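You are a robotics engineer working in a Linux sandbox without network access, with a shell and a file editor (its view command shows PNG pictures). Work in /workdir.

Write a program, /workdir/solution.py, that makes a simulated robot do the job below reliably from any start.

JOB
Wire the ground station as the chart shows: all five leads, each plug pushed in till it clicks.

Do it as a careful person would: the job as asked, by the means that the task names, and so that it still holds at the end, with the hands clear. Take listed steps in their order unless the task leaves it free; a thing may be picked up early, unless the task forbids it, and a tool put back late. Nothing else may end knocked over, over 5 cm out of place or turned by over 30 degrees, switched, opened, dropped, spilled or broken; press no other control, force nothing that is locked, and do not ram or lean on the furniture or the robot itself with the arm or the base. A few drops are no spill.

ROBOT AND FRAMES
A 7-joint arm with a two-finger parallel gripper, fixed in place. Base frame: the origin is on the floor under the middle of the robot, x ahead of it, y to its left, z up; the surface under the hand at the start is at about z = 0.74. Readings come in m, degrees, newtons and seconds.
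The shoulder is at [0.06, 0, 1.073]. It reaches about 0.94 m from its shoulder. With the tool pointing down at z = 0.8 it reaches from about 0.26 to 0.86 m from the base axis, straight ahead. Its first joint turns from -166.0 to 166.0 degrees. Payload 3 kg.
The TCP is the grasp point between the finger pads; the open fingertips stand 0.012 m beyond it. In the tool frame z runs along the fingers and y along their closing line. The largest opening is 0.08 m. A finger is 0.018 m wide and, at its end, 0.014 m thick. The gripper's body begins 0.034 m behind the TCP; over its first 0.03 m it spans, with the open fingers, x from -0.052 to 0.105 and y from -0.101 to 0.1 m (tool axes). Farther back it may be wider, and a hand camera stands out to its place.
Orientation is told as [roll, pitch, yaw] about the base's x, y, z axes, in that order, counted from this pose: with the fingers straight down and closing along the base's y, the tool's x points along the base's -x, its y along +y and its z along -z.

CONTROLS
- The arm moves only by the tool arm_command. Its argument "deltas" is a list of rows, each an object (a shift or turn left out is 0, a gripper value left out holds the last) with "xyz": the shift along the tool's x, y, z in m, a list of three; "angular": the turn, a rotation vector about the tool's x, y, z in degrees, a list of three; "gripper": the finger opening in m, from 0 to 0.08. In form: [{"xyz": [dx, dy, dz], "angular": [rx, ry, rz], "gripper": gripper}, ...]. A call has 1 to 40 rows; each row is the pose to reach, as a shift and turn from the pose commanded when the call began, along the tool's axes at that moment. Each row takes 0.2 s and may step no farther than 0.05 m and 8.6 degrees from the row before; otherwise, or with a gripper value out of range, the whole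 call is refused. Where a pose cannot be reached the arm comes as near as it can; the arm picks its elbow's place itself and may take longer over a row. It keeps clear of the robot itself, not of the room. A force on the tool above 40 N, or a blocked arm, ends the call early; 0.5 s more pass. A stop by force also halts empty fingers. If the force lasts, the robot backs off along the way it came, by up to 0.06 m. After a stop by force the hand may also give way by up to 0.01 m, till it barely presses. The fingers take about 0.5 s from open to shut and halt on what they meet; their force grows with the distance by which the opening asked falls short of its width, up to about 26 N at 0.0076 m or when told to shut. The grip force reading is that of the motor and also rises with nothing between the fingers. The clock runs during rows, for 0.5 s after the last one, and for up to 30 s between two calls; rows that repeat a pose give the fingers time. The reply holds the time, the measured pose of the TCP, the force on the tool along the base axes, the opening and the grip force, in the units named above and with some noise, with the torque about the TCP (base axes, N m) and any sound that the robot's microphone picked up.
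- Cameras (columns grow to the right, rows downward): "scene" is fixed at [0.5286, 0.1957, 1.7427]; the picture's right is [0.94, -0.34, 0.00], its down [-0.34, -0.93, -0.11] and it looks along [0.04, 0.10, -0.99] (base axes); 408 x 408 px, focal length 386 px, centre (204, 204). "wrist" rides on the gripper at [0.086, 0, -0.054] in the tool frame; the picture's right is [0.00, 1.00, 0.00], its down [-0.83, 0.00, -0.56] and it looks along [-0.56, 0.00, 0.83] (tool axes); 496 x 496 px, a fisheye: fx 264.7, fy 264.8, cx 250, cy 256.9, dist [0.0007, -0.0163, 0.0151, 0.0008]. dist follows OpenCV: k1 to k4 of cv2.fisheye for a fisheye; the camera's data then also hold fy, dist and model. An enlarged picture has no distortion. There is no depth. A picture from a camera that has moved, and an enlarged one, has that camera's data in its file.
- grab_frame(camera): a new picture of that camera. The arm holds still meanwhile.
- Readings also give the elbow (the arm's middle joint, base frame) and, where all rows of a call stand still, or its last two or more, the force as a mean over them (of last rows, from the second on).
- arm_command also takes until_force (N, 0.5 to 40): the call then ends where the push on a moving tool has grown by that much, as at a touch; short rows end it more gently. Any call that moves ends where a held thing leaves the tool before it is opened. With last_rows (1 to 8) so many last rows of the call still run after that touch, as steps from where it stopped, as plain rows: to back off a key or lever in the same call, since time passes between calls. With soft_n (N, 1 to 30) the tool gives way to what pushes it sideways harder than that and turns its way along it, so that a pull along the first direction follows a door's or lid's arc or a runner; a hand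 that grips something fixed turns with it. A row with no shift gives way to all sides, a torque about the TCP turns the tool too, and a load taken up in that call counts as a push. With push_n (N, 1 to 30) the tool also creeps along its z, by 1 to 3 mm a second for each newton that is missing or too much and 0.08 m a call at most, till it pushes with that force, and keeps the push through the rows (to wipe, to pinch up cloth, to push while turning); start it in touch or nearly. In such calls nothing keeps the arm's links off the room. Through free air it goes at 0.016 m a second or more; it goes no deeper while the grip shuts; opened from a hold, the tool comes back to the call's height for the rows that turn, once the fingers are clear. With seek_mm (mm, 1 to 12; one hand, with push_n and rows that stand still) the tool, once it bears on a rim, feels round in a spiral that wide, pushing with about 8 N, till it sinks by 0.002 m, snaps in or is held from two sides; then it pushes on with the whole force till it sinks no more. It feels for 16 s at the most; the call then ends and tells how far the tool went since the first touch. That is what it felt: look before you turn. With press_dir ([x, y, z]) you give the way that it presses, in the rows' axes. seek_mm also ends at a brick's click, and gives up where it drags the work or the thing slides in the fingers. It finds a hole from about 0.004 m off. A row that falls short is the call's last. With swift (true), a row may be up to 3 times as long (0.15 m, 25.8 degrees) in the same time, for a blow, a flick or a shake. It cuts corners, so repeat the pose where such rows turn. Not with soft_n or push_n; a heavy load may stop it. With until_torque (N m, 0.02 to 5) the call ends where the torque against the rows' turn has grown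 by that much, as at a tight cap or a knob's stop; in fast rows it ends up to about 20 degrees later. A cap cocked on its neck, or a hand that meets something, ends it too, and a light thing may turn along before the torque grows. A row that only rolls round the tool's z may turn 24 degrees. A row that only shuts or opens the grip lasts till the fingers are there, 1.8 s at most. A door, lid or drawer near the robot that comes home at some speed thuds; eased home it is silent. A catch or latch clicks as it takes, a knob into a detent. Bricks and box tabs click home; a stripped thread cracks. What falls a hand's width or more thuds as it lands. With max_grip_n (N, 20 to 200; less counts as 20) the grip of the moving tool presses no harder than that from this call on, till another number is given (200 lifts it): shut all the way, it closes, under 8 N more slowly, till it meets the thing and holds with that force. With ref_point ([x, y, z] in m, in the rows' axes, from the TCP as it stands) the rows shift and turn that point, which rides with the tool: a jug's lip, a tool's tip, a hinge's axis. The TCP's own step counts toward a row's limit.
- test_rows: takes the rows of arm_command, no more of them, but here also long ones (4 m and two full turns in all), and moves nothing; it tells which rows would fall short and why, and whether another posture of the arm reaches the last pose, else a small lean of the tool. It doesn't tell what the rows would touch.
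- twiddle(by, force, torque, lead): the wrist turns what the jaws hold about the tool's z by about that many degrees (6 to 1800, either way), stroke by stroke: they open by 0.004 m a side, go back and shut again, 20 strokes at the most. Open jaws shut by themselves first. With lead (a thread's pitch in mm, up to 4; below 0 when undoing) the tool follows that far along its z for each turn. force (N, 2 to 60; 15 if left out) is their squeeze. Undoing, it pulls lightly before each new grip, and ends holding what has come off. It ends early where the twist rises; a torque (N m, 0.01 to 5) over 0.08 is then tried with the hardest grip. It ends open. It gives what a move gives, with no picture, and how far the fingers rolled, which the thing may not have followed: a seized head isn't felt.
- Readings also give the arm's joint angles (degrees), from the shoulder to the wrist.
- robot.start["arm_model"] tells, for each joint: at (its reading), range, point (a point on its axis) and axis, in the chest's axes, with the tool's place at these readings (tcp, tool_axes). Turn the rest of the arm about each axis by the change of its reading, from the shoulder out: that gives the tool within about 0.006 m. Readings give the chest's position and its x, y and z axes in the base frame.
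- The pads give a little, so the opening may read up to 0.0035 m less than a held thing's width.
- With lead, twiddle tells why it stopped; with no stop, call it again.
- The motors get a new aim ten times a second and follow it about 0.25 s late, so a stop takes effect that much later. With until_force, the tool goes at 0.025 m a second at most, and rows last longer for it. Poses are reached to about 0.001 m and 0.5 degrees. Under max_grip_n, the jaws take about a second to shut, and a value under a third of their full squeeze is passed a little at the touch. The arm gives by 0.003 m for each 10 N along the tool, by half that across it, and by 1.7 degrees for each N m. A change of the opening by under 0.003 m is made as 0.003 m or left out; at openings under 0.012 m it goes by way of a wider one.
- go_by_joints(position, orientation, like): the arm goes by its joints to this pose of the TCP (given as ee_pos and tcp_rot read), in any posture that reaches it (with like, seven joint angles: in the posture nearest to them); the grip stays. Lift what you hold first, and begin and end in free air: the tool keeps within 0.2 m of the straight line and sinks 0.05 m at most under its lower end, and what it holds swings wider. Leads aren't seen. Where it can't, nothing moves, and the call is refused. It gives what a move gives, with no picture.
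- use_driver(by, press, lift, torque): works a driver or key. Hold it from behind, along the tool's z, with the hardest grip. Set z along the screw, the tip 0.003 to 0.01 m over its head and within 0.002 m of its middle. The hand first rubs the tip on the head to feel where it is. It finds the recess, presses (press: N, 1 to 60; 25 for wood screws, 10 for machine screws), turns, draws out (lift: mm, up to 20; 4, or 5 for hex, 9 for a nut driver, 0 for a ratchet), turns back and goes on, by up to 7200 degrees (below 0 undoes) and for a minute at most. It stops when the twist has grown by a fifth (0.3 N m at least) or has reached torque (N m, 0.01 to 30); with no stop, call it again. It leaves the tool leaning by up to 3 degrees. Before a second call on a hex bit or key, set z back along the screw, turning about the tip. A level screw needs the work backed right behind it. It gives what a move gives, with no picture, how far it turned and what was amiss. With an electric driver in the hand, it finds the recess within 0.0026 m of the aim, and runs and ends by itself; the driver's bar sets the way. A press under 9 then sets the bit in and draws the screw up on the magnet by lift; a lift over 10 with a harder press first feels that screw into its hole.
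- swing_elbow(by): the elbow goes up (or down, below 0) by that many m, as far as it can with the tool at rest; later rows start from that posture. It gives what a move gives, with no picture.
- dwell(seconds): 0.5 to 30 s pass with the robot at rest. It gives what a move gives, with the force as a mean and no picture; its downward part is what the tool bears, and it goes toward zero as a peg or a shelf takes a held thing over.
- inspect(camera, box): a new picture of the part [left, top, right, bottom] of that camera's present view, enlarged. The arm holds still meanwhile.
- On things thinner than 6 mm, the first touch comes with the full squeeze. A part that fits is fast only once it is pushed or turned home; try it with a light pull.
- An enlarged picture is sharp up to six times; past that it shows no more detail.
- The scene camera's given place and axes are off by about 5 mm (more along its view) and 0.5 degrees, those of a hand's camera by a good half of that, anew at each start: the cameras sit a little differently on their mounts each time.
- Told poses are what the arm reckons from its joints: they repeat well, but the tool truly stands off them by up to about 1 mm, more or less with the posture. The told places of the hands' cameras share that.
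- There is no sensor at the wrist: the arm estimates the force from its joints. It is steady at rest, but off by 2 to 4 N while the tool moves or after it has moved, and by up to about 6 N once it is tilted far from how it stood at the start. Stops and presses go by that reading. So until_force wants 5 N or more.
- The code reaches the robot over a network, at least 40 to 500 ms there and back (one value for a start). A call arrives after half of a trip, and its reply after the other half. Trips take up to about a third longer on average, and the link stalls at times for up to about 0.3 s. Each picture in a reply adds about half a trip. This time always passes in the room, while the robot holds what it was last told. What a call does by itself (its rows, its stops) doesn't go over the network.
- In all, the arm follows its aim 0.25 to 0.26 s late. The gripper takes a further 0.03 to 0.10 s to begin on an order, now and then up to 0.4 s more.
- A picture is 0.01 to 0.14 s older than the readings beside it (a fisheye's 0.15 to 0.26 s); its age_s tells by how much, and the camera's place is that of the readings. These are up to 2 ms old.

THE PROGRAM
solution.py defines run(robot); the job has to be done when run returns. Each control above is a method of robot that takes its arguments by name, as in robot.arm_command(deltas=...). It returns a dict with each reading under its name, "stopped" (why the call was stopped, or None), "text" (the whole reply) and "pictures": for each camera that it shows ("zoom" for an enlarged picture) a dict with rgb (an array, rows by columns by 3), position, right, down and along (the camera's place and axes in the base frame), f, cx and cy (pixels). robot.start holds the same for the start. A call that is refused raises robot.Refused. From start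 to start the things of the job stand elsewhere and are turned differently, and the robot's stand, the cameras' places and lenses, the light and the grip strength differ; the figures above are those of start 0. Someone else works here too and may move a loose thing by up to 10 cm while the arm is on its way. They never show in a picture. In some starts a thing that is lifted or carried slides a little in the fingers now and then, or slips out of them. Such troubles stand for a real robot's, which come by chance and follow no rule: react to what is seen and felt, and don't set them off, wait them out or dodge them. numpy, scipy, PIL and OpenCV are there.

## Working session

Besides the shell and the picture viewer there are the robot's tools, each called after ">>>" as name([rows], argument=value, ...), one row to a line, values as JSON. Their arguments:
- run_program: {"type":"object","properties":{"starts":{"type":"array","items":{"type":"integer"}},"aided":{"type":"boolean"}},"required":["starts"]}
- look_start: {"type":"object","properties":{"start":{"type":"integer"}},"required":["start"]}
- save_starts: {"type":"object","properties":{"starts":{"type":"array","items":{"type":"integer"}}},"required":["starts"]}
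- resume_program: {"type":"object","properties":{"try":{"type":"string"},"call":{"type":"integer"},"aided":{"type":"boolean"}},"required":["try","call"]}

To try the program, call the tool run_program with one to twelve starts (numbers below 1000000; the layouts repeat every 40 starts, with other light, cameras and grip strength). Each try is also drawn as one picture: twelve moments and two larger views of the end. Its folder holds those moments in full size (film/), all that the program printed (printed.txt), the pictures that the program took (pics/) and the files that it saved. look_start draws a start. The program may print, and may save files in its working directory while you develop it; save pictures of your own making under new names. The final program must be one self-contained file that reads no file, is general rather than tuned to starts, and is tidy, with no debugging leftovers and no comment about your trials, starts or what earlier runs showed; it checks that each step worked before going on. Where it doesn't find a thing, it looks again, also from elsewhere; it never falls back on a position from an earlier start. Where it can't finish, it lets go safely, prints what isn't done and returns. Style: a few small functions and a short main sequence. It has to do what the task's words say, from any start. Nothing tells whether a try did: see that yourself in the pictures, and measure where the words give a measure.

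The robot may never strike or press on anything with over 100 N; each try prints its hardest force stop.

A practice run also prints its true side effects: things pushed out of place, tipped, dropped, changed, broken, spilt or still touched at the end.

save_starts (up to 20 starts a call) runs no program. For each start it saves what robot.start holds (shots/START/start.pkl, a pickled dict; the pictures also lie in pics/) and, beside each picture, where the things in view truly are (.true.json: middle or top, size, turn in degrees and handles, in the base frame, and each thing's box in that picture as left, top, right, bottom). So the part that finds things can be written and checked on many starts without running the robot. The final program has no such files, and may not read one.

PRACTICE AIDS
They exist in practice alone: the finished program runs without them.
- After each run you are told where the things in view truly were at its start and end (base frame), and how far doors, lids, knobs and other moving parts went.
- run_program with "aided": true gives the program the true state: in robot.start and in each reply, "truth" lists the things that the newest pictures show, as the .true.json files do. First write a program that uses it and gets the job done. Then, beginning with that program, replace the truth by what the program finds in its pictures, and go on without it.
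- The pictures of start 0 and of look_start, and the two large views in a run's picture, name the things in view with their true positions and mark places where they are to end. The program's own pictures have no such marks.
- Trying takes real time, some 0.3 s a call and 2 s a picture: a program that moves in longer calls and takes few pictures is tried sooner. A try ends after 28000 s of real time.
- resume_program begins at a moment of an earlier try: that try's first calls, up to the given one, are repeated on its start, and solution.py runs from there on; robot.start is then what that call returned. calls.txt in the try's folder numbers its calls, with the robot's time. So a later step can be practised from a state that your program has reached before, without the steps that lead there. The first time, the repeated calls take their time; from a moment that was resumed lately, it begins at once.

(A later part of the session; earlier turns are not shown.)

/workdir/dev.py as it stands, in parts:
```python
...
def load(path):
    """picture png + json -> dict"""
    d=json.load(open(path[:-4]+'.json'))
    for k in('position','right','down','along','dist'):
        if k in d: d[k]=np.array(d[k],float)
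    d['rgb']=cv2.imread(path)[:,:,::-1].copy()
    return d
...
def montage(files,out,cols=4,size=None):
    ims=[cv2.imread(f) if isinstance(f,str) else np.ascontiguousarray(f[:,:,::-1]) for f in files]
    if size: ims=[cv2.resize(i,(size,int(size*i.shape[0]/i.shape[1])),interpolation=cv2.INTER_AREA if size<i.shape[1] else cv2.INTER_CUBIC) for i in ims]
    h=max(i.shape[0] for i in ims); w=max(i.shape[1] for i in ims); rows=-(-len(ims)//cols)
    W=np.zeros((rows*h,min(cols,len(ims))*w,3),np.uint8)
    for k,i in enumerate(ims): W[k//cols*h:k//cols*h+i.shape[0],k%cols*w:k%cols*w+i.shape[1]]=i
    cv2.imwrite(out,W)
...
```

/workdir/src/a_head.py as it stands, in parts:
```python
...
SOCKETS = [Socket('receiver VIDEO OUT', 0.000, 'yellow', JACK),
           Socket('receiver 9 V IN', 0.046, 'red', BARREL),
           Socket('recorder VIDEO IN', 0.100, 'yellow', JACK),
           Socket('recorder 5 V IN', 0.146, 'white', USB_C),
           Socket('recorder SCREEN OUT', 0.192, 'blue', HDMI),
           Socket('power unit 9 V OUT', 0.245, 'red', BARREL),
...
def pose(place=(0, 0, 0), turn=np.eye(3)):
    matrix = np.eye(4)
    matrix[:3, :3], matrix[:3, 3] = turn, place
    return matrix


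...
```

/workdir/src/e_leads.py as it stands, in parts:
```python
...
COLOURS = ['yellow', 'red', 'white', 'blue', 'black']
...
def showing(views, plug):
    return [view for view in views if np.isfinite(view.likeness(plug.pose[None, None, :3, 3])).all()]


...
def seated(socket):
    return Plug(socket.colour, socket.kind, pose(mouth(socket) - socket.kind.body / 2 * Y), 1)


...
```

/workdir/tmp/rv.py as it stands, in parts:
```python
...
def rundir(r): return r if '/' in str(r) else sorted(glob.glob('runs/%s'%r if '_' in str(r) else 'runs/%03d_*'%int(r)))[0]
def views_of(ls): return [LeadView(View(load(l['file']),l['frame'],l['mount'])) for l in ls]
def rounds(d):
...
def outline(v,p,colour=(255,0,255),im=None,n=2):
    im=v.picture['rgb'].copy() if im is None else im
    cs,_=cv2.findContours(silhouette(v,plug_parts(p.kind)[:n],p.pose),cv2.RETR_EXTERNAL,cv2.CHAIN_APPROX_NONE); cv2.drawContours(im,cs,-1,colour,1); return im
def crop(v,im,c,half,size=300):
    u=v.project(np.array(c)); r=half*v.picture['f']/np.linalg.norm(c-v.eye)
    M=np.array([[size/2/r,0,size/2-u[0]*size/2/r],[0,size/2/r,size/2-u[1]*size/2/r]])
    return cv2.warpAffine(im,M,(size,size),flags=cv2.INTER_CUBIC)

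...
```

```bash
cd /workdir && ./py tmp/rv.py o 033_start64 5 6 7 15 17 22; sed -n 228,244p runs/033_start64/calls.txt | tr '\n' ';'; cat > tmp/t_a.py <<'EOF'
from rv import *
for r in ['033_start64','033_start66','033_start67']:
    S=pickle.load(open(rundir(r)+'/scenes.pkl','rb'))
    for k,s in enumerate(S):
        if r[-2:]!='64' and k in(4,5,6,7,8,9,10) or r[-2:]=='64' and k>14: print(r,k,np.round(np.array(s['outs'])*1e3,1).tolist())
EOF
./py tmp/t_a.py
```

```text
228 352.6 s arm_command;229 353.6 s arm_command;230 357.0 s arm_command;231 357.0 s inspect;232 359.1 s arm_command;233 360.6 s arm_command;234 360.7 s inspect;235 362.1 s arm_command;236 363.1 s arm_command;237 363.9 s arm_command;238 367.6 s arm_command;239 368.3 s arm_command;240 369.9 s arm_command;241 371.3 s arm_command;242 373.6 s arm_command;243 373.7 s inspect;244 375.3 s arm_command;033_start64 15 [2.3, 5.5, 2.3, 1.8, 1.6, inf, 4.0, 1.2, 0.9, 3.5]
033_start64 16 [2.5, 2.0, 2.3, 1.9, 0.9, inf, 4.5, 3.0, 1.4, 4.8]
033_start64 17 [1.5, 0.8, 0.9, 2.3, 0.7, 1.0, 4.8, 0.6, 1.4, 4.5]
033_start64 18 [1.8, 2.0, 1.8, 1.4, 1.4, 1.8, 0.9, 0.6, 0.5, 0.8]
033_start64 19 [5.2, 2.0, 2.0, 0.8, 1.3, 1.5, 0.9, 1.5, 1.5, 1.5]
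033_start64 20 [1.0, 1.8, 1.8, 0.9, 0.8, 1.8, 0.8, 2.0, 1.4, 2.5]
033_start64 21 [1.0, 1.2, 0.9, 1.4, 1.5, 1.8, 1.2, 1.8, 1.3, 4.2]
033_start64 22 [5.8, 5.8, 1.4, 1.4, 1.2, 1.4, 1.4, 5.8, 1.3, 5.2]
033_start64 23 [1.5, 1.0, 1.5, 0.9, 0.8, 1.5, 1.2, 1.5, 1.7, 3.5]
033_start66 4 [1.2, inf, inf, inf, inf, inf, inf, 0.9, inf, 0.5]
033_start66 5 [1.0, inf, 1.5, inf, inf, inf, inf, 1.8, inf, 0.0]
033_start66 6 [1.2, inf, 1.0, inf, 0.7, inf, inf, 0.5, inf, 0.8]
033_start66 7 [1.0, inf, 1.2, inf, 0.5, inf, inf, 0.5, 0.5, 0.5]
033_start66 8 [1.0, inf, 1.5, inf, 0.5, inf, inf, 0.5, 0.9, inf]
033_start66 9 [1.5, inf, 1.0, 1.5, 1.2, inf, 0.5, 0.8, 0.5, 0.6]
033_start66 10 [0.5, inf, 1.2, 1.0, 2.3, inf, 0.5, 1.2, 0.5, 1.0]
033_start67 4 [0.8, inf, 1.5, inf, inf, inf, inf, 1.5, inf, 2.0]
033_start67 5 [0.8, 2.5, 2.0, inf, inf, inf, inf, inf, inf, 1.0]
033_start67 6 [1.0, 1.0, 1.8, inf, inf, 0.8, inf, 1.3, inf, 2.0]
033_start67 7 [1.2, 1.0, 1.2, inf, inf, 1.2, inf, 1.8, inf, 1.8]
033_start67 8 [1.0, 1.8, 1.5, inf, inf, 1.8, 0.1, inf, inf, 1.0]
033_start67 9 [0.8, 1.5, 1.5, 0.5, inf, 1.4, 0.9, 2.0, inf, 0.4]
033_start67 10 [1.0, 0.9, 1.5, 0.9, inf, 1.4, 0.5, 0.9, inf, 3.8]
```

View /workdir/tmp/m.png

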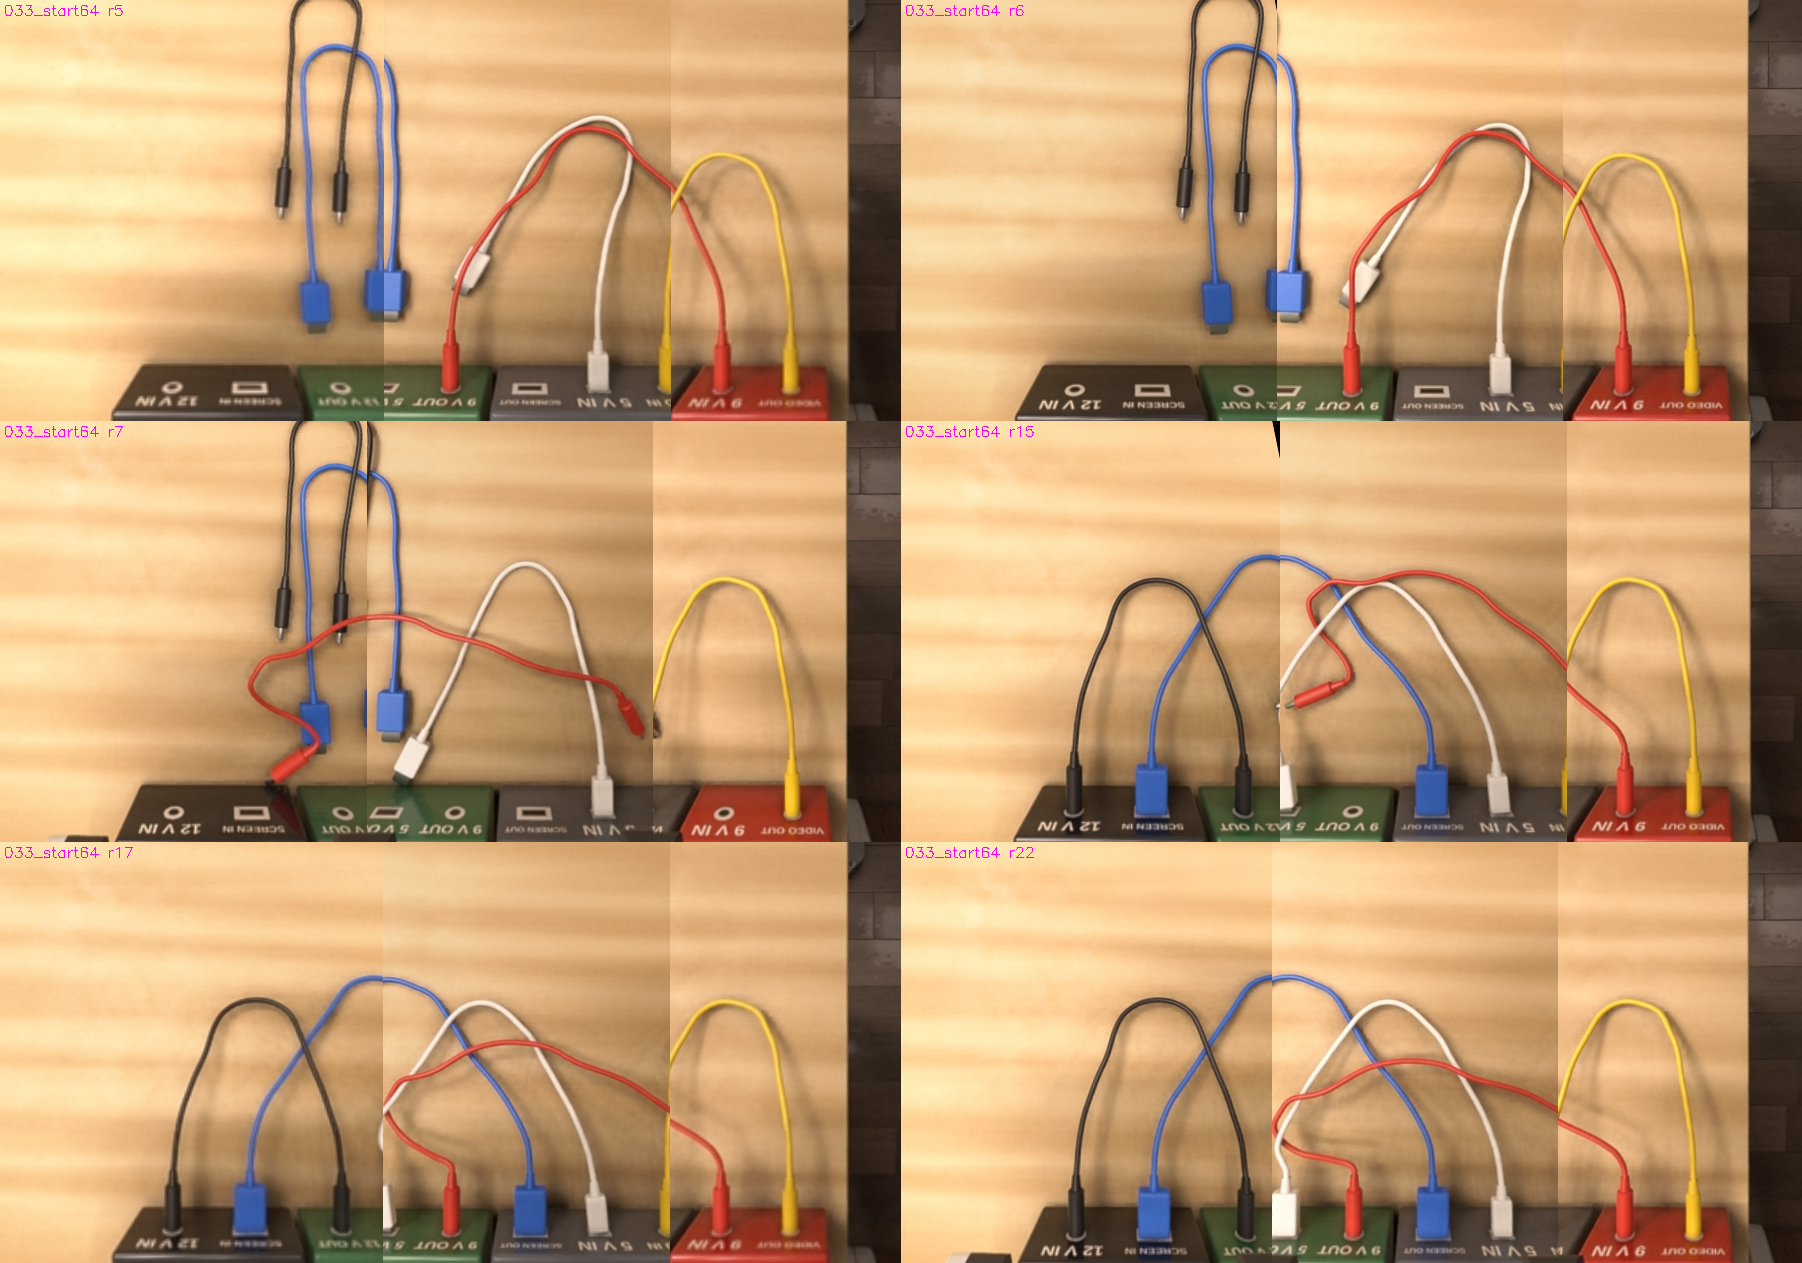

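```bash
cd /workdir && cat > solution.py <<'EOF'
def run(robot):
    robot.grab_frame(camera='wrist')
    robot.inspect(camera='wrist', box=[150,200,350,400])
    robot.grab_frame(camera='scene')
EOF
grep -n "pop" runs/033_start{68,71,72}/lines.txt | cut -c1-200; sed -n 342,347p runs/033_start68/calls.txt| tr '\n' ';'; sed -n 560,565p runs/033_start71/calls.txt| tr '\n' ';'; sed -n 590,601p runs/033_start72/calls.txt| tr '\n' ';'
```

```text
runs/033_start68/lines.txt:11:r10 n357 <pop@346> 9 bla (470,-93,7) h-39 s1.19 c1.8 p-4 a-3 l10 | dz 0.3 F-1 gap -1.3 | own 0.67 oth 0.02 sag 4.4 dep -8.5 sag 2.9 dep -7.7 pus 0.17 OK
runs/033_start71/lines.txt:14:r13 n443 5 red (61,-123,7) h83 s1.15 c1.4 p11 a1 fla 12.8 gap -0.50 f 10.9 | dz 0.0 F0 gap -1.3 | own 0.77 oth 0.03 park (80,-169) <pop@458> --
runs/033_start71/lines.txt:18:r17 n575 <pop@564> 1 red (-57,-104,0) h98 s0.77 c2.8 p-10 a-5 fla 6.5 gap -1.10 f 2.1 | dz -7.4 F2 gap -6.6 MISS | --
runs/033_start72/lines.txt:7:r6 n230 8 blu (343,-48,6) h-22 s1.00 c5.2 a-7 m10 l6 e(29,-6,14) | dz 2.4 F7 gap -0.7 | bac 32.4 own 0.98 oth 0.00 <pop@239> sag 0.00 pus -5.3 OK
runs/033_start72/lines.txt:17:r16 n590 3 whi (206,-46,4) h25 s0.99 c12.5 p3 a-6 m-10 l13 e(25,-14,11) | dz 5.6 F3 gap 9.6 MISS | <pop, pop@598> --
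342 583.5 s arm_command;343 587.3 s arm_command;344 589.3 s arm_command;345 591.0 s arm_command;346 594.1 s arm_command;347 594.4 s inspect;560 929.2 s arm_command;561 930.3 s arm_command;562 931.7 s arm_command;563 933.4 s arm_command;564 935.8 s arm_command;565 936.0 s inspect;590 992.9 s inspect;591 998.8 s arm_command;592 1000.0 s arm_command;593 1002.9 s arm_command;594 1005.7 s arm_command;595 1007.6 s arm_command;596 1009.3 s arm_command;597 1010.5 s arm_command;598 1012.4 s arm_command;599 1014.6 s arm_command;600 1014.9 s inspect;601 1016.8 s arm_command;
```

>>> resume_program(try="033_start64", call=241)

```text
start 64: the program ran to its end; ended at 372 s after 3 calls; force stops 0; side effects: gs red lead is still touched; picture: runs/034_start64/film.png
truly, at the start (base frame, m): yellow lead middle [0.405, 0.476, 0.742]; yellow lead plug middle [0.454, 0.563, 0.745], turned -43.0 degrees; yellow lead plug middle [0.489, 0.53, 0.745], turned -43.0 degrees; red lead middle [0.399, 0.381, 0.742]; red lead plug middle [0.485, 0.461, 0.745], turned -59.0 degrees; red lead plug middle [0.51, 0.42, 0.745], turned -59.0 degrees; white lead middle [0.51, 0.3, 0.742]; white lead plug middle [0.553, 0.392, 0.744], turned -38.0 degrees; white lead plug middle [0.59, 0.362, 0.744], turned -38.0 degrees; blue lead middle [0.605, 0.24, 0.742]; blue lead plug middle [0.663, 0.337, 0.745], turned -47.0 degrees; blue lead plug middle [0.704, 0.309, 0.745], turned -42.0 degrees; black lead middle [0.574, 0.185, 0.744]; black lead plug middle [0.632, 0.264, 0.745], turned -48.0 degrees; black lead plug middle [0.66, 0.23, 0.745], turned -50.0 degrees
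truly, at the end (base frame, m): yellow lead middle [0.454, 0.479, 0.767]; yellow lead plug middle [0.485, 0.582, 0.776], turned -45.0 degrees; yellow lead plug middle [0.556, 0.511, 0.776], turned -45.0 degrees; red lead middle [0.615, 0.411, 0.796]; red lead plug middle [0.518, 0.544, 0.776], turned -36.0 degrees; red lead plug middle [0.661, 0.399, 0.777], turned -21.0 degrees; white lead middle [0.561, 0.371, 0.77]; white lead plug middle [0.588, 0.477, 0.776], turned -45.0 degrees; white lead plug middle [0.681, 0.378, 0.781], turned -72.0 degrees; blue lead middle [0.605, 0.24, 0.742]; blue lead plug middle [0.663, 0.337, 0.745], turned -47.0 degrees; blue lead plug middle [0.704, 0.309, 0.745], turned -42.0 degrees; black lead middle [0.574, 0.185, 0.744]; black lead plug middle [0.632, 0.264, 0.745], turned -48.0 degrees; black lead plug middle [0.66, 0.23, 0.745], turned -50.0 degrees; wiring chart middle [0.826, 0.573, 0.888], turned -53.0 degrees
```

>>> resume_program(try="033_start68", call=345)

```text
start 68: the program ran to its end; ended at 592 s after 3 calls; force stops 0; side effects: gs black lead is still touched; picture: runs/035_start68/film.png
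truly, at the start (base frame, m): yellow lead middle [0.597, 0.06, 0.742]; yellow lead plug middle [0.694, 0.084, 0.745], turned -90.0 degrees; yellow lead plug middle [0.694, 0.035, 0.745], turned -90.0 degrees; red lead middle [0.646, -0.012, 0.742]; red lead plug middle [0.76, 0.016, 0.745], turned -88.0 degrees; red lead plug middle [0.762, -0.032, 0.745], turned -88.0 degrees; white lead middle [0.579, -0.035, 0.743]; white lead plug middle [0.679, -0.016, 0.744], turned -93.0 degrees; white lead plug middle [0.676, -0.064, 0.744], turned -93.0 degrees; blue lead middle [0.639, -0.257, 0.744]; blue lead plug middle [0.744, -0.203, 0.745], turned -75.0 degrees; blue lead plug middle [0.754, -0.25, 0.745], turned -76.0 degrees; black lead middle [0.637, -0.32, 0.744]; black lead plug middle [0.733, -0.308, 0.745], turned -95.0 degrees; black lead plug middle [0.73, -0.352, 0.745], turned -95.0 degrees
truly, at the end (base frame, m): yellow lead middle [0.714, 0.078, 0.758]; yellow lead plug middle [0.804, 0.118, 0.776], turned -90.0 degrees; yellow lead plug middle [0.804, 0.018, 0.776], turned -90.0 degrees; red lead middle [0.698, -0.029, 0.762]; red lead plug middle [0.801, 0.072, 0.776], turned -90.0 degrees; red lead plug middle [0.801, -0.127, 0.776], turned -90.0 degrees; white lead middle [0.709, -0.101, 0.779]; white lead plug middle [0.803, -0.028, 0.776], turned -88.0 degrees; white lead plug middle [0.802, -0.173, 0.776], turned -90.0 degrees; blue lead middle [0.705, -0.195, 0.79]; blue lead plug middle [0.801, -0.074, 0.776], turned -90.0 degrees; blue lead plug middle [0.801, -0.28, 0.777], turned -91.0 degrees; black lead middle [0.684, -0.295, 0.802]; black lead plug middle [0.686, -0.34, 0.758], turned -176.0 degrees; black lead plug middle [0.801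, -0.33, 0.778], turned -97.0 degrees
```

```bash
cd /workdir && cat > tmp/t_v.py <<'EOF'
from dev import *
import sys
ims=[]
for r in sys.argv[1:]:
    fs=sorted(glob.glob('runs/%s/pics/*.png'%r))[-3:]
    ims+= [cv2.resize(cv2.imread(f)[...,::-1],(600,600)) for f in fs[:2]]
montage(ims,'tmp/m.png',2)
EOF
./py tmp/t_v.py 034_start64 035_start68; ls runs/035_start68/pics | tail -6
```

```text
386_wrist.json
386_wrist.png
387_zoom.json
387_zoom.png
388_scene.json
388_scene.png
```

View /workdir/tmp/m.png

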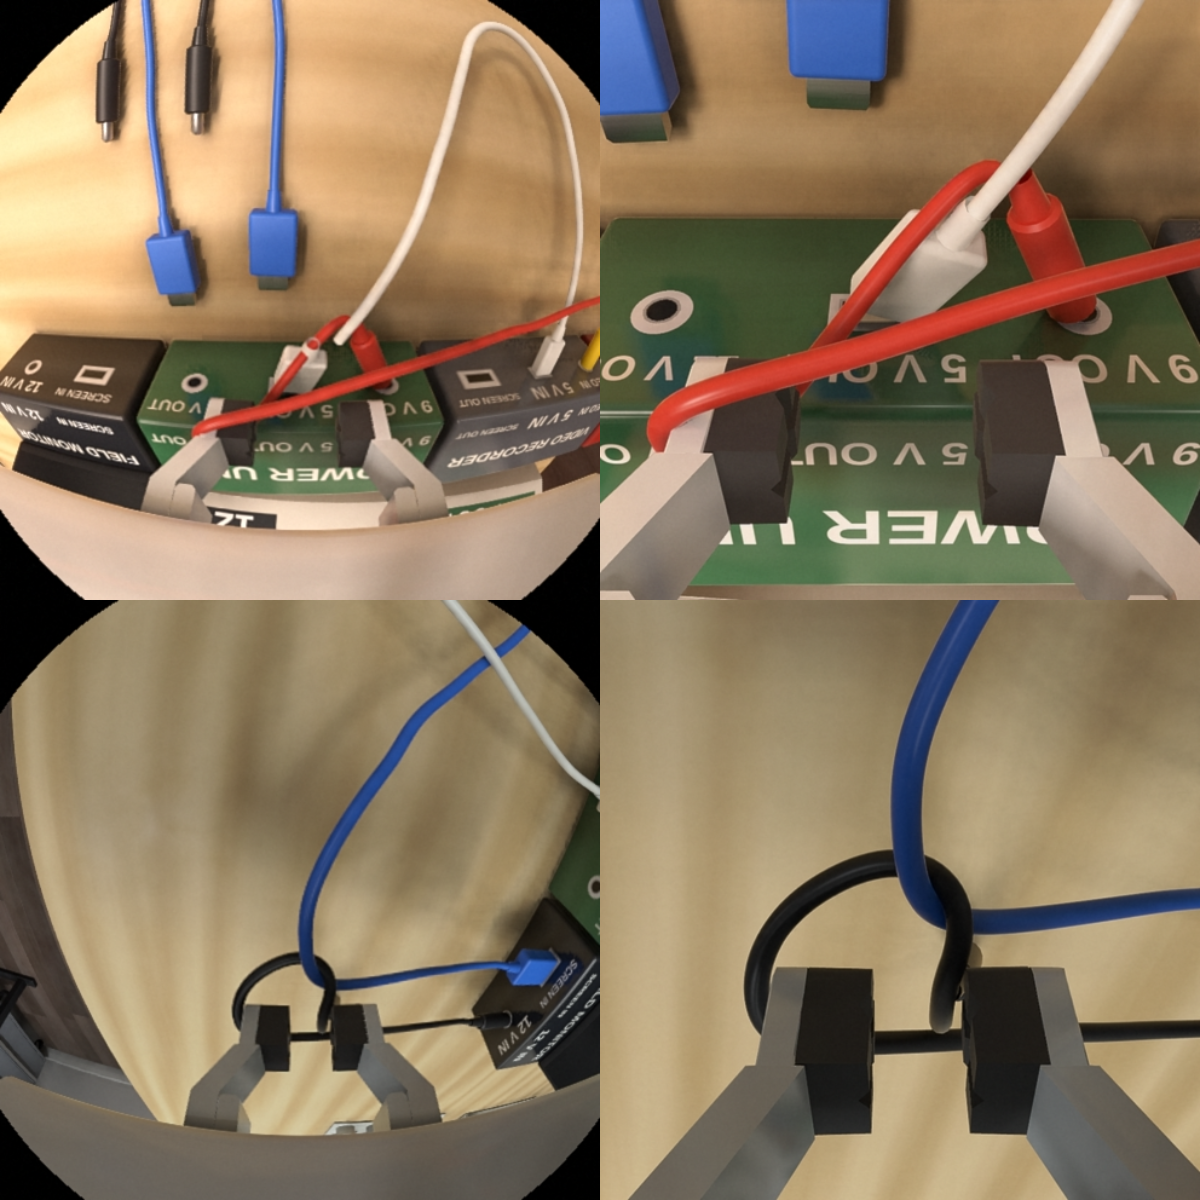

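```bash
cd /workdir && cat > tmp/t_a.py <<'EOF'
from rv import *
ims=[]
for r,k,i in [('033_start66',8,9),('033_start66',8,6),('033_start67',5,7),('033_start64',22,0),('033_start64',22,7),('033_start64',17,6)]:
    V=views_of(rounds(r)[k]['scan']); s=SOCKETS[i]; p=seated(s); W=showing(V,p)
    W=sorted(W,key=lambda v:abs(v.eye[0]-s.x))[:3]
    for v in W:
        c=p.pose[:3,3]-0.01*Y
        ims.append(crop(v,outline(v,p),c,0.04,200)); ims.append(crop(v,np.uint8(np.dstack([v.colours[COLOURS.index(s.colour)]]*3)*255),c,0.04,200))
    ims+=[np.zeros((200,200,3),np.uint8)]*(6-2*len(W))
montage(ims,'tmp/m.png',6)
EOF
./py tmp/t_a.py
```

```text
(no output)
```

View /workdir/tmp/m.png

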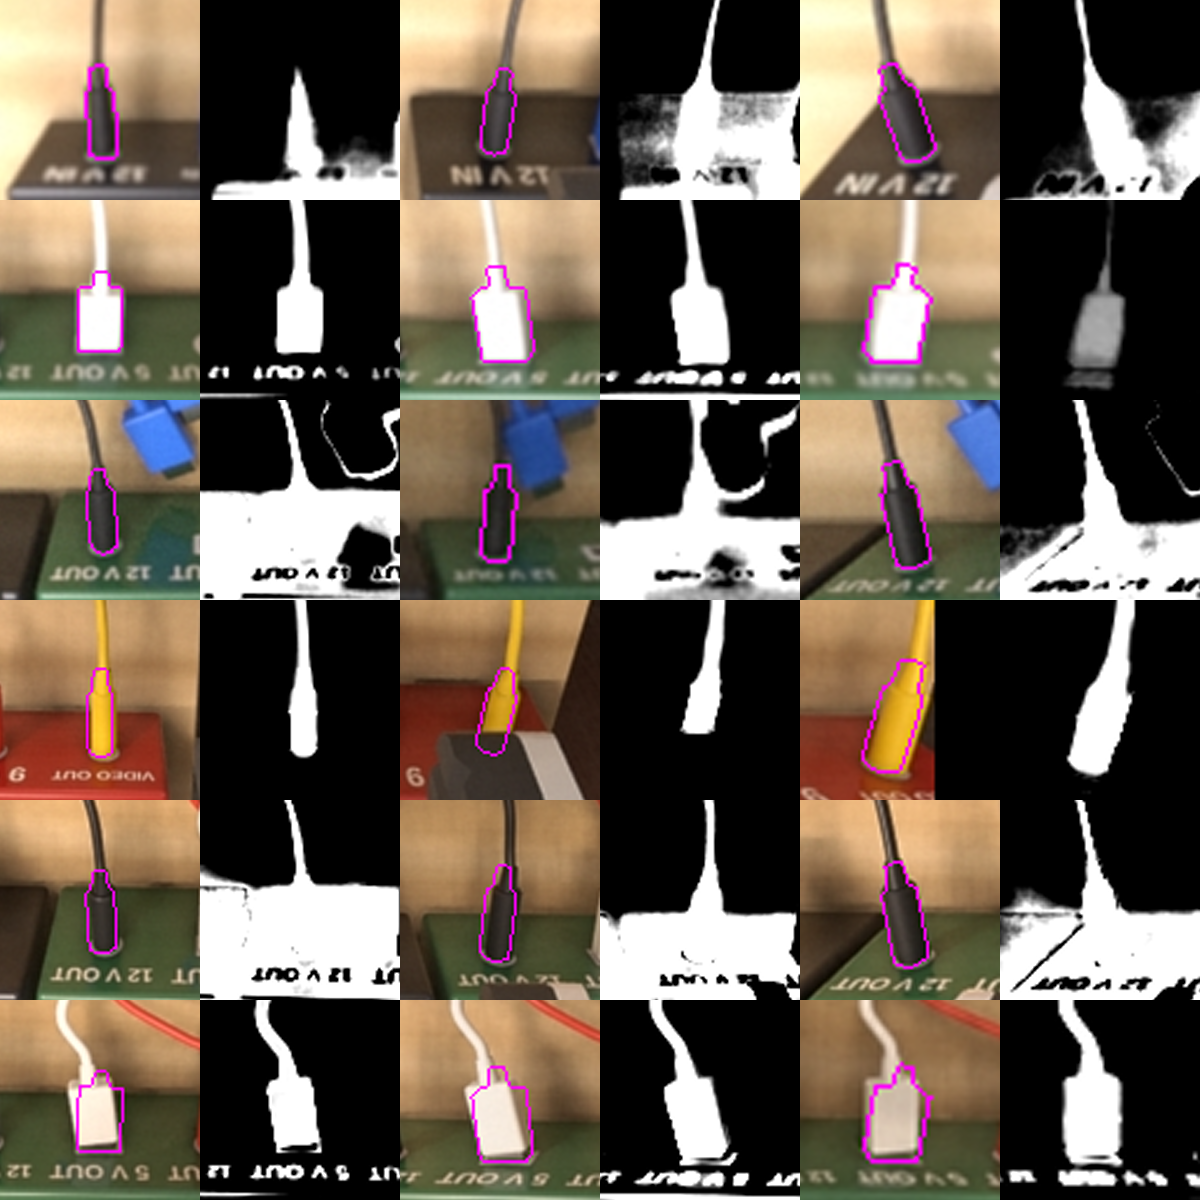

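```bash
cd /workdir && ls && ls src tmp | head -150 && wc -l src/*.py && cat b.sh build.sh
```

```text
b.sh
base0.py
base1.py
build.sh
dev.py
last.sh
pics
py
runs
shots
solution.py
src
start0
tmp
src:
a_head.py
aided1.py
b_arm.py
c_station.py
collect.py
d_survey.py
dbg.py
dbg2.py
e_leads.py
f_plan.py
g_act.py
p1.py
probe.py
quiet.py
res.py
t3.py
t4.py
test2.py
verbose.py

tmp:
ba.pkl
ba0.py
ba1.py
base.py
cal.py
cal2.py
cal3.py
cal4.py
col.py
col2.py
det.py
e1.py
e2.py
e3.py
e4.py
e5.py
e6.py
e7.py
e8.py
ed.py
h1.py
held.py
m.png
m2.png
m_scene0.png
m_scene1.png
m_wrist0.png
m_wrist1.png
mid.py
mid2.py
mkres.py
ref.py
rows.pkl
rv.py
s0.png
t1.py
t10.py
t11.py
t12.py
t13.py
t2.py
t3.py
t4.py
t5.py
t6.py
t7.py
t8.py
t9.py
t_a.py
t_bac.py
t_dir.py
t_fl.py
t_flip.py
t_flip2.py
t_h2.py
t_h3.py
t_h4.py
t_o.py
t_o2.py
t_p.py
t_re.py
t_s.py
t_v.py
vis.py
  114 src/a_head.py
   67 src/aided1.py
  121 src/b_arm.py
   45 src/c_station.py
   21 src/collect.py
  127 src/d_survey.py
   43 src/dbg.py
   37 src/dbg2.py
  299 src/e_leads.py
  171 src/f_plan.py
  251 src/g_act.py
    3 src/p1.py
   10 src/probe.py
    1 src/quiet.py
   14 src/res.py
   10 src/t3.py
   38 src/t4.py
   29 src/test2.py
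    1 src/verbose.py
 1402 total
#!/bin/bash
cd /workdir; ./build.sh a_head b_arm c_station d_survey e_leads f_plan g_act dbg dbg2 ${1:-quiet}
#!/bin/bash
cd /workdir/src; cat "${@/%/.py}" > ../solution.py; cd ..; python3 -c "import solution"
```

```bash
cd /workdir && cat src/a_head.py src/b_arm.py src/c_station.py
```

```text
"""Wires the ground station: five leads, each plug pushed into its socket till it clicks.

Lengths are in metres and angles in degrees. Past the survey, everything is planned in the
station's frame: the origin lies on the table under the first socket, x runs along the row of
boxes, y into their front and z up. A heading of 0 points straight at that front.
"""
import itertools
import re
from collections import namedtuple

import cv2
import numpy as np
from scipy import ndimage
from scipy.optimize import least_squares
from scipy.spatial.transform import Rotation

MM = 0.001
X, Y, Z = np.eye(3)
TABLE, SHOULDER = 0.74, np.array([0.06, 0, 1.073])

# Kinds of plug: its body, its metal nose, and the white bezel of the socket that takes it.
Kind = namedtuple('Kind', 'round width height body nose nose_width nose_height bezel')
JACK = Kind(True, 10 * MM, 10 * MM, 27 * MM, 13 * MM, 3.5 * MM, 3.5 * MM, (12.2 * MM, 12.2 * MM))
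BARREL = Kind(True, 11 * MM, 11 * MM, 28 * MM, 9 * MM, 5.5 * MM, 5.5 * MM, (13.2 * MM, 13.2 * MM))
USB_C = Kind(False, 13 * MM, 8 * MM, 23 * MM, 6.5 * MM, 8.3 * MM, 2.5 * MM, (15.3 * MM, 10.2 * MM))
USB_A = Kind(False, 17 * MM, 9 * MM, 27 * MM, 8.5 * MM, 12 * MM, 4.5 * MM, (19.2 * MM, 11.2 * MM))
HDMI = Kind(False, 21 * MM, 11 * MM, 29 * MM, 8.5 * MM, 14 * MM, 4.5 * MM, (23.4 * MM, 13.3 * MM))
RELIEF, CABLE = 9 * MM, 4 * MM

# The chart: each socket, its place along the row, and the lead and plug that it gets.
Socket = namedtuple('Socket', 'name x colour kind')
SOCKETS = [Socket('receiver VIDEO OUT', 0.000, 'yellow', JACK),
           Socket('receiver 9 V IN', 0.046, 'red', BARREL),
           Socket('recorder VIDEO IN', 0.100, 'yellow', JACK),
           Socket('recorder 5 V IN', 0.146, 'white', USB_C),
           Socket('recorder SCREEN OUT', 0.192, 'blue', HDMI),
           Socket('power unit 9 V OUT', 0.245, 'red', BARREL),
           Socket('power unit 5 V OUT', 0.291, 'white', USB_A),
           Socket('power unit 12 V OUT', 0.337, 'black', BARREL),
           Socket('monitor SCREEN IN', 0.398, 'blue', HDMI),
           Socket('monitor 12 V IN', 0.450, 'black', BARREL)]
SOCKET_Z, BOX_TOP, BOX_DEPTH = 0.036, 0.062, 0.064
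BOXES = {'red': (-0.025, 0.071), 'grey': (0.076, 0.216), 'green': (0.221, 0.361),
         'black': (0.366, 0.481)}


# ---------------------------------------------------------------- frames and pictures

def pose(place=(0, 0, 0), turn=np.eye(3)):
    matrix = np.eye(4)
    matrix[:3, :3], matrix[:3, 3] = turn, place
    return matrix


def euler(order, *angles):
    return Rotation.from_euler(order, np.squeeze(angles), degrees=True).as_matrix()


def apply(matrix, points):
    return np.asarray(points) @ matrix[:3, :3].T + matrix[:3, 3]


def yaw_of(frame):
    return np.degrees(np.arctan2(frame[1, 0], frame[0, 0]))


def pitch_of(frame):
    return np.degrees(np.arcsin(frame[2, 1]))


def hand(place, heading=0.0, lean=0.0):
    """The tool's pose with the camera behind the fingers, which lean ahead along the heading."""
    return pose(place, euler('yz', -lean, heading + 90) @ np.diag([-1.0, 1.0, -1.0]))


def ramp(value, low, high):
    return np.clip((value - low) / (high - low), 0, 1)


class View:
    """A picture with its camera, whose told pose is corrected by `mount` and put into `frame`."""

    def __init__(self, picture, frame=np.eye(4), mount=np.eye(4)):
        self.picture = picture
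        axes = np.array([picture['right'], picture['down'], picture['along']]).T
        self.camera = np.linalg.inv(frame) @ pose(picture['position'], axes) @ mount
        self.eye = self.camera[:3, 3]

    def project(self, points):
        lens = self.picture
        local = (np.asarray(points) - self.eye) @ self.camera[:3, :3]
        if lens.get('model') == 'fisheye':
            radius = np.maximum(np.hypot(local[..., 0], local[..., 1]), 1e-9)
            angle = np.minimum(np.arctan2(radius, local[..., 2]), 1.5)
            scale = angle * np.polyval([*lens['dist'][::-1], 1], angle ** 2) / radius
        else:
            scale = 1 / np.maximum(local[..., 2], 1e-6)
        focal = np.array([lens['f'], lens.get('fy', lens['f'])])
        return local[..., :2] * scale[..., None] * focal + (lens['cx'], lens['cy'])

    def sample(self, points):
        """The colours seen at a grid of points, black where they lie outside the picture."""
        pixels = np.clip(self.project(points), -1e4, 1e4).astype(np.float32)
        return cv2.remap(self.picture['rgb'].astype(np.float32), pixels, None, cv2.INTER_LINEAR)


def grid(origin, across, columns, down, rows):
    return origin + columns[None, :, None] * across + rows[:, None, None] * down


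def span(half, step):
    count = int(round(half / step))
    return np.arange(-count, count + 1) * step


# ---------------------------------------------------------------- the arm

def heading_of(tool):
    """The tool's heading, counted within the range that the wrist can turn through."""
    return (np.degrees(np.arctan2(-tool[1, 1], -tool[0, 1])) + 150) % 360 - 150


def between(start, end, step):
    """Poses from start to end, no farther apart than `step` and than a row may turn."""
    swing = heading_of(end) - heading_of(start)
    tilt = Rotation.from_matrix(start[:3, :3].T @ euler('z', -swing) @ end[:3, :3]).as_rotvec()
    shift = end[:3, 3] - start[:3, 3]
    turn = abs(swing) + np.degrees(np.linalg.norm(tilt))
    count = max(1, int(np.ceil(max(np.linalg.norm(shift) / step, turn / 8) - 1e-6)))
    return [pose(start[:3, 3] + part * shift, euler('z', part * swing) @ start[:3, :3]
                 @ Rotation.from_rotvec(part * tilt).as_matrix())
            for part in np.arange(1, count + 1) / count]


def shifted(tool, by):
    return pose(by) @ tool


class Arm:
    """Moves the tool and takes wrist pictures, in the frame of the station."""

    def __init__(self, robot):
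        self.robot, self.reading = robot, robot.start
        self.frame, self.mount, self.tip = np.eye(4), np.eye(4), np.eye(4)
        self.command = self.measured
        self.lens = robot.start['pictures']['wrist']
        self.camera = np.linalg.inv(self.command) @ View(self.lens).camera
        self.heard = []

    @property
    def told(self):
        turn = euler('xyz', self.reading['tcp_rot']) @ np.diag([-1.0, 1.0, -1.0])
        return pose(self.reading['ee_pos'], turn)

    @property
    def measured(self):
        return np.linalg.inv(self.frame) @ self.told @ self.tip

    @property
    def gap(self):
        return self.reading['finger_gap']

    def calibrate(self, frame, mount, tip):
        """Sets the station's frame, and how the camera and the fingers are off their told poses."""
        self.command = np.linalg.inv(frame) @ self.frame @ self.command @ np.linalg.inv(self.tip) @ tip
        self.frame, self.mount, self.tip = frame, mount, tip

    def overreach(self, tool):
        """How far the wrist would lie beyond the arm's reach, and the way out from the shoulder."""
        tool = self.frame @ tool
        outward = (tool[:3, 3] - SHOULDER) * (1, 1, 0)
        outward /= np.linalg.norm(outward)
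        aside = outward - (outward @ tool[:3, 2]) * tool[:3, 2]
        wrist = tool[:3, 3] - 0.207 * tool[:3, 2] - 0.088 * aside / np.linalg.norm(aside)
        return np.linalg.norm(wrist - SHOULDER) - 0.708, outward @ self.frame[:3, :3]

    def within_reach(self, tool):
        excess, outward = self.overreach(tool)
        return shifted(tool, -max(excess, 0) * outward)

    def listen(self, reply):
        """Notes the sounds of plugs: a snap as one goes home, a pop as one comes out."""
        for line in reply['text'].splitlines():
            if line.startswith('heard'):
                self.heard += re.findall('snap|pop', line)
        return reply

    def send(self, path, grip=None, **options):
        """One call along the path; tells whether it ran to its end."""
        steps = [self.tip @ np.linalg.inv(self.command) @ point @ np.linalg.inv(self.tip) for point in path]
        rows = [{'xyz': step[:3, 3].tolist(),
                 'angular': Rotation.from_matrix(step[:3, :3]).as_rotvec(degrees=True).tolist()}
                for step in steps]
        if grip is not None:
            rows = [dict(row, gripper=float(grip)) for row in rows]
        self.reading = self.listen(self.robot.arm_command(deltas=rows, **options))
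        ended = self.reading['stopped'] or 'out of reach' in self.reading['text']
        self.command = self.measured if ended else path[-1]
        return not ended

    def move(self, *targets, step=0.03, rest=0, **options):
        """Goes through the targets and stays for `rest` rows; tells whether nothing stopped it."""
        path = [self.command]
        for target in targets:
            path += between(path[-1], target, step)
        path = path[1:] + [path[-1]] * rest
        return all(self.send(path[first:first + 20], **options) for first in range(0, len(path), 20))

    def trim(self, target, within=0.3 * MM):
        """Takes out what the tool's measured place is still off the target."""
        for _ in range(3):
            error = target[:3, 3] - self.measured[:3, 3]
            if not within < np.linalg.norm(error) < 5 * MM:
                break
            self.move(shifted(self.command, error), rest=1)

    def view(self, picture):
        return View(picture, self.frame, self.mount)

    def look(self, points):
        """An enlarged wrist picture of the given points."""
        camera = self.told @ self.camera
        lens = dict(self.lens, position=camera[:3, 3], right=camera[:3, 0], down=camera[:3, 1],
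                    along=camera[:3, 2])
        pixels = self.view(lens).project(np.reshape(points, (-1, 3)))
        size = np.array(lens['rgb'].shape[1::-1]) - 1
        half = np.clip(np.ptp(pixels, axis=0).max() / 2, 42, size.min() // 2)
        middle = np.clip((pixels.min(0) + pixels.max(0)) / 2, half, size - half)
        box = [int(value) for value in (*(middle - half), *(middle + half))]
        return self.view(self.listen(self.robot.inspect(camera='wrist', box=box))['pictures']['zoom'])


def corners(centre, half):
    return np.asarray(centre) + (np.indices((2, 2, 2)).reshape(3, -1).T * 2 - 1) * half


# ---------------------------------------------------------------- finding the station

def box_colours(rgb):
    """How much each pixel looks like the top of each of the four boxes."""
    red, green, blue = np.moveaxis(rgb, -1, 0)
    total = red + green + blue + 30
    seen = total > 45
    plain = ramp(blue / (np.maximum(red, green) + 5), 0.75, 0.9) * seen
    return {'red': ramp((red - np.maximum(green, blue)) / total, 0.15, 0.3),
            'green': ramp((green - np.maximum(red, blue)) / total, 0.02, 0.07),
            'grey': plain * ramp(total, 620, 520),
            'black': plain * ramp(total, 450, 330)}


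def box_stencil(colour, yaw, step):
    """Weights that reward a box's colour on its top and punish it just behind and beside it."""
    offsets = span(0.3, step)
    local = grid(0, X, offsets, Y, offsets) @ euler('z', yaw) + (0.228, 0, 0)
    left, right = BOXES[colour]
    beyond = np.maximum(np.maximum(left - local[..., 0], local[..., 0] - right),
                        local[..., 1] - BOX_DEPTH)
    top = (beyond < 0) & (local[..., 1] > 0)
    rim = (beyond > 0) & (beyond < 0.03) & (local[..., 1] > 0)
    if colour in ('red', 'green'):
        return (top / top.sum() - 0.7 * rim / rim.sum()).astype(np.float32)
    return (0.4 * top / top.sum()).astype(np.float32)


def find_boxes(views, centre, half, step, yaws):
    """The score and frame of the best match of the row of boxes, facing the robot."""
    points = grid(np.array([*centre[:2], TABLE + BOX_TOP]), X, span(half, step), Y, span(half, step))
    looks = [box_colours(view.sample(points)) for view in views]
    maps = {colour: np.mean([look[colour] for look in looks], 0, np.float32) for colour in BOXES}
    best = (0, None)
    for yaw in yaws:
        turn = euler('z', yaw)
        score = sum(cv2.filter2D(maps[colour], -1, box_stencil(colour, yaw, step),
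                                 borderType=cv2.BORDER_CONSTANT) for colour in BOXES)
        score[points @ turn[:, 1] < 0.3] = 0
        if score.max() > best[0]:
            middle = points[np.unravel_index(score.argmax(), score.shape)]
            best = (score.max(), pose(middle - turn @ (0.228, 0, BOX_TOP), turn))
    return best
```

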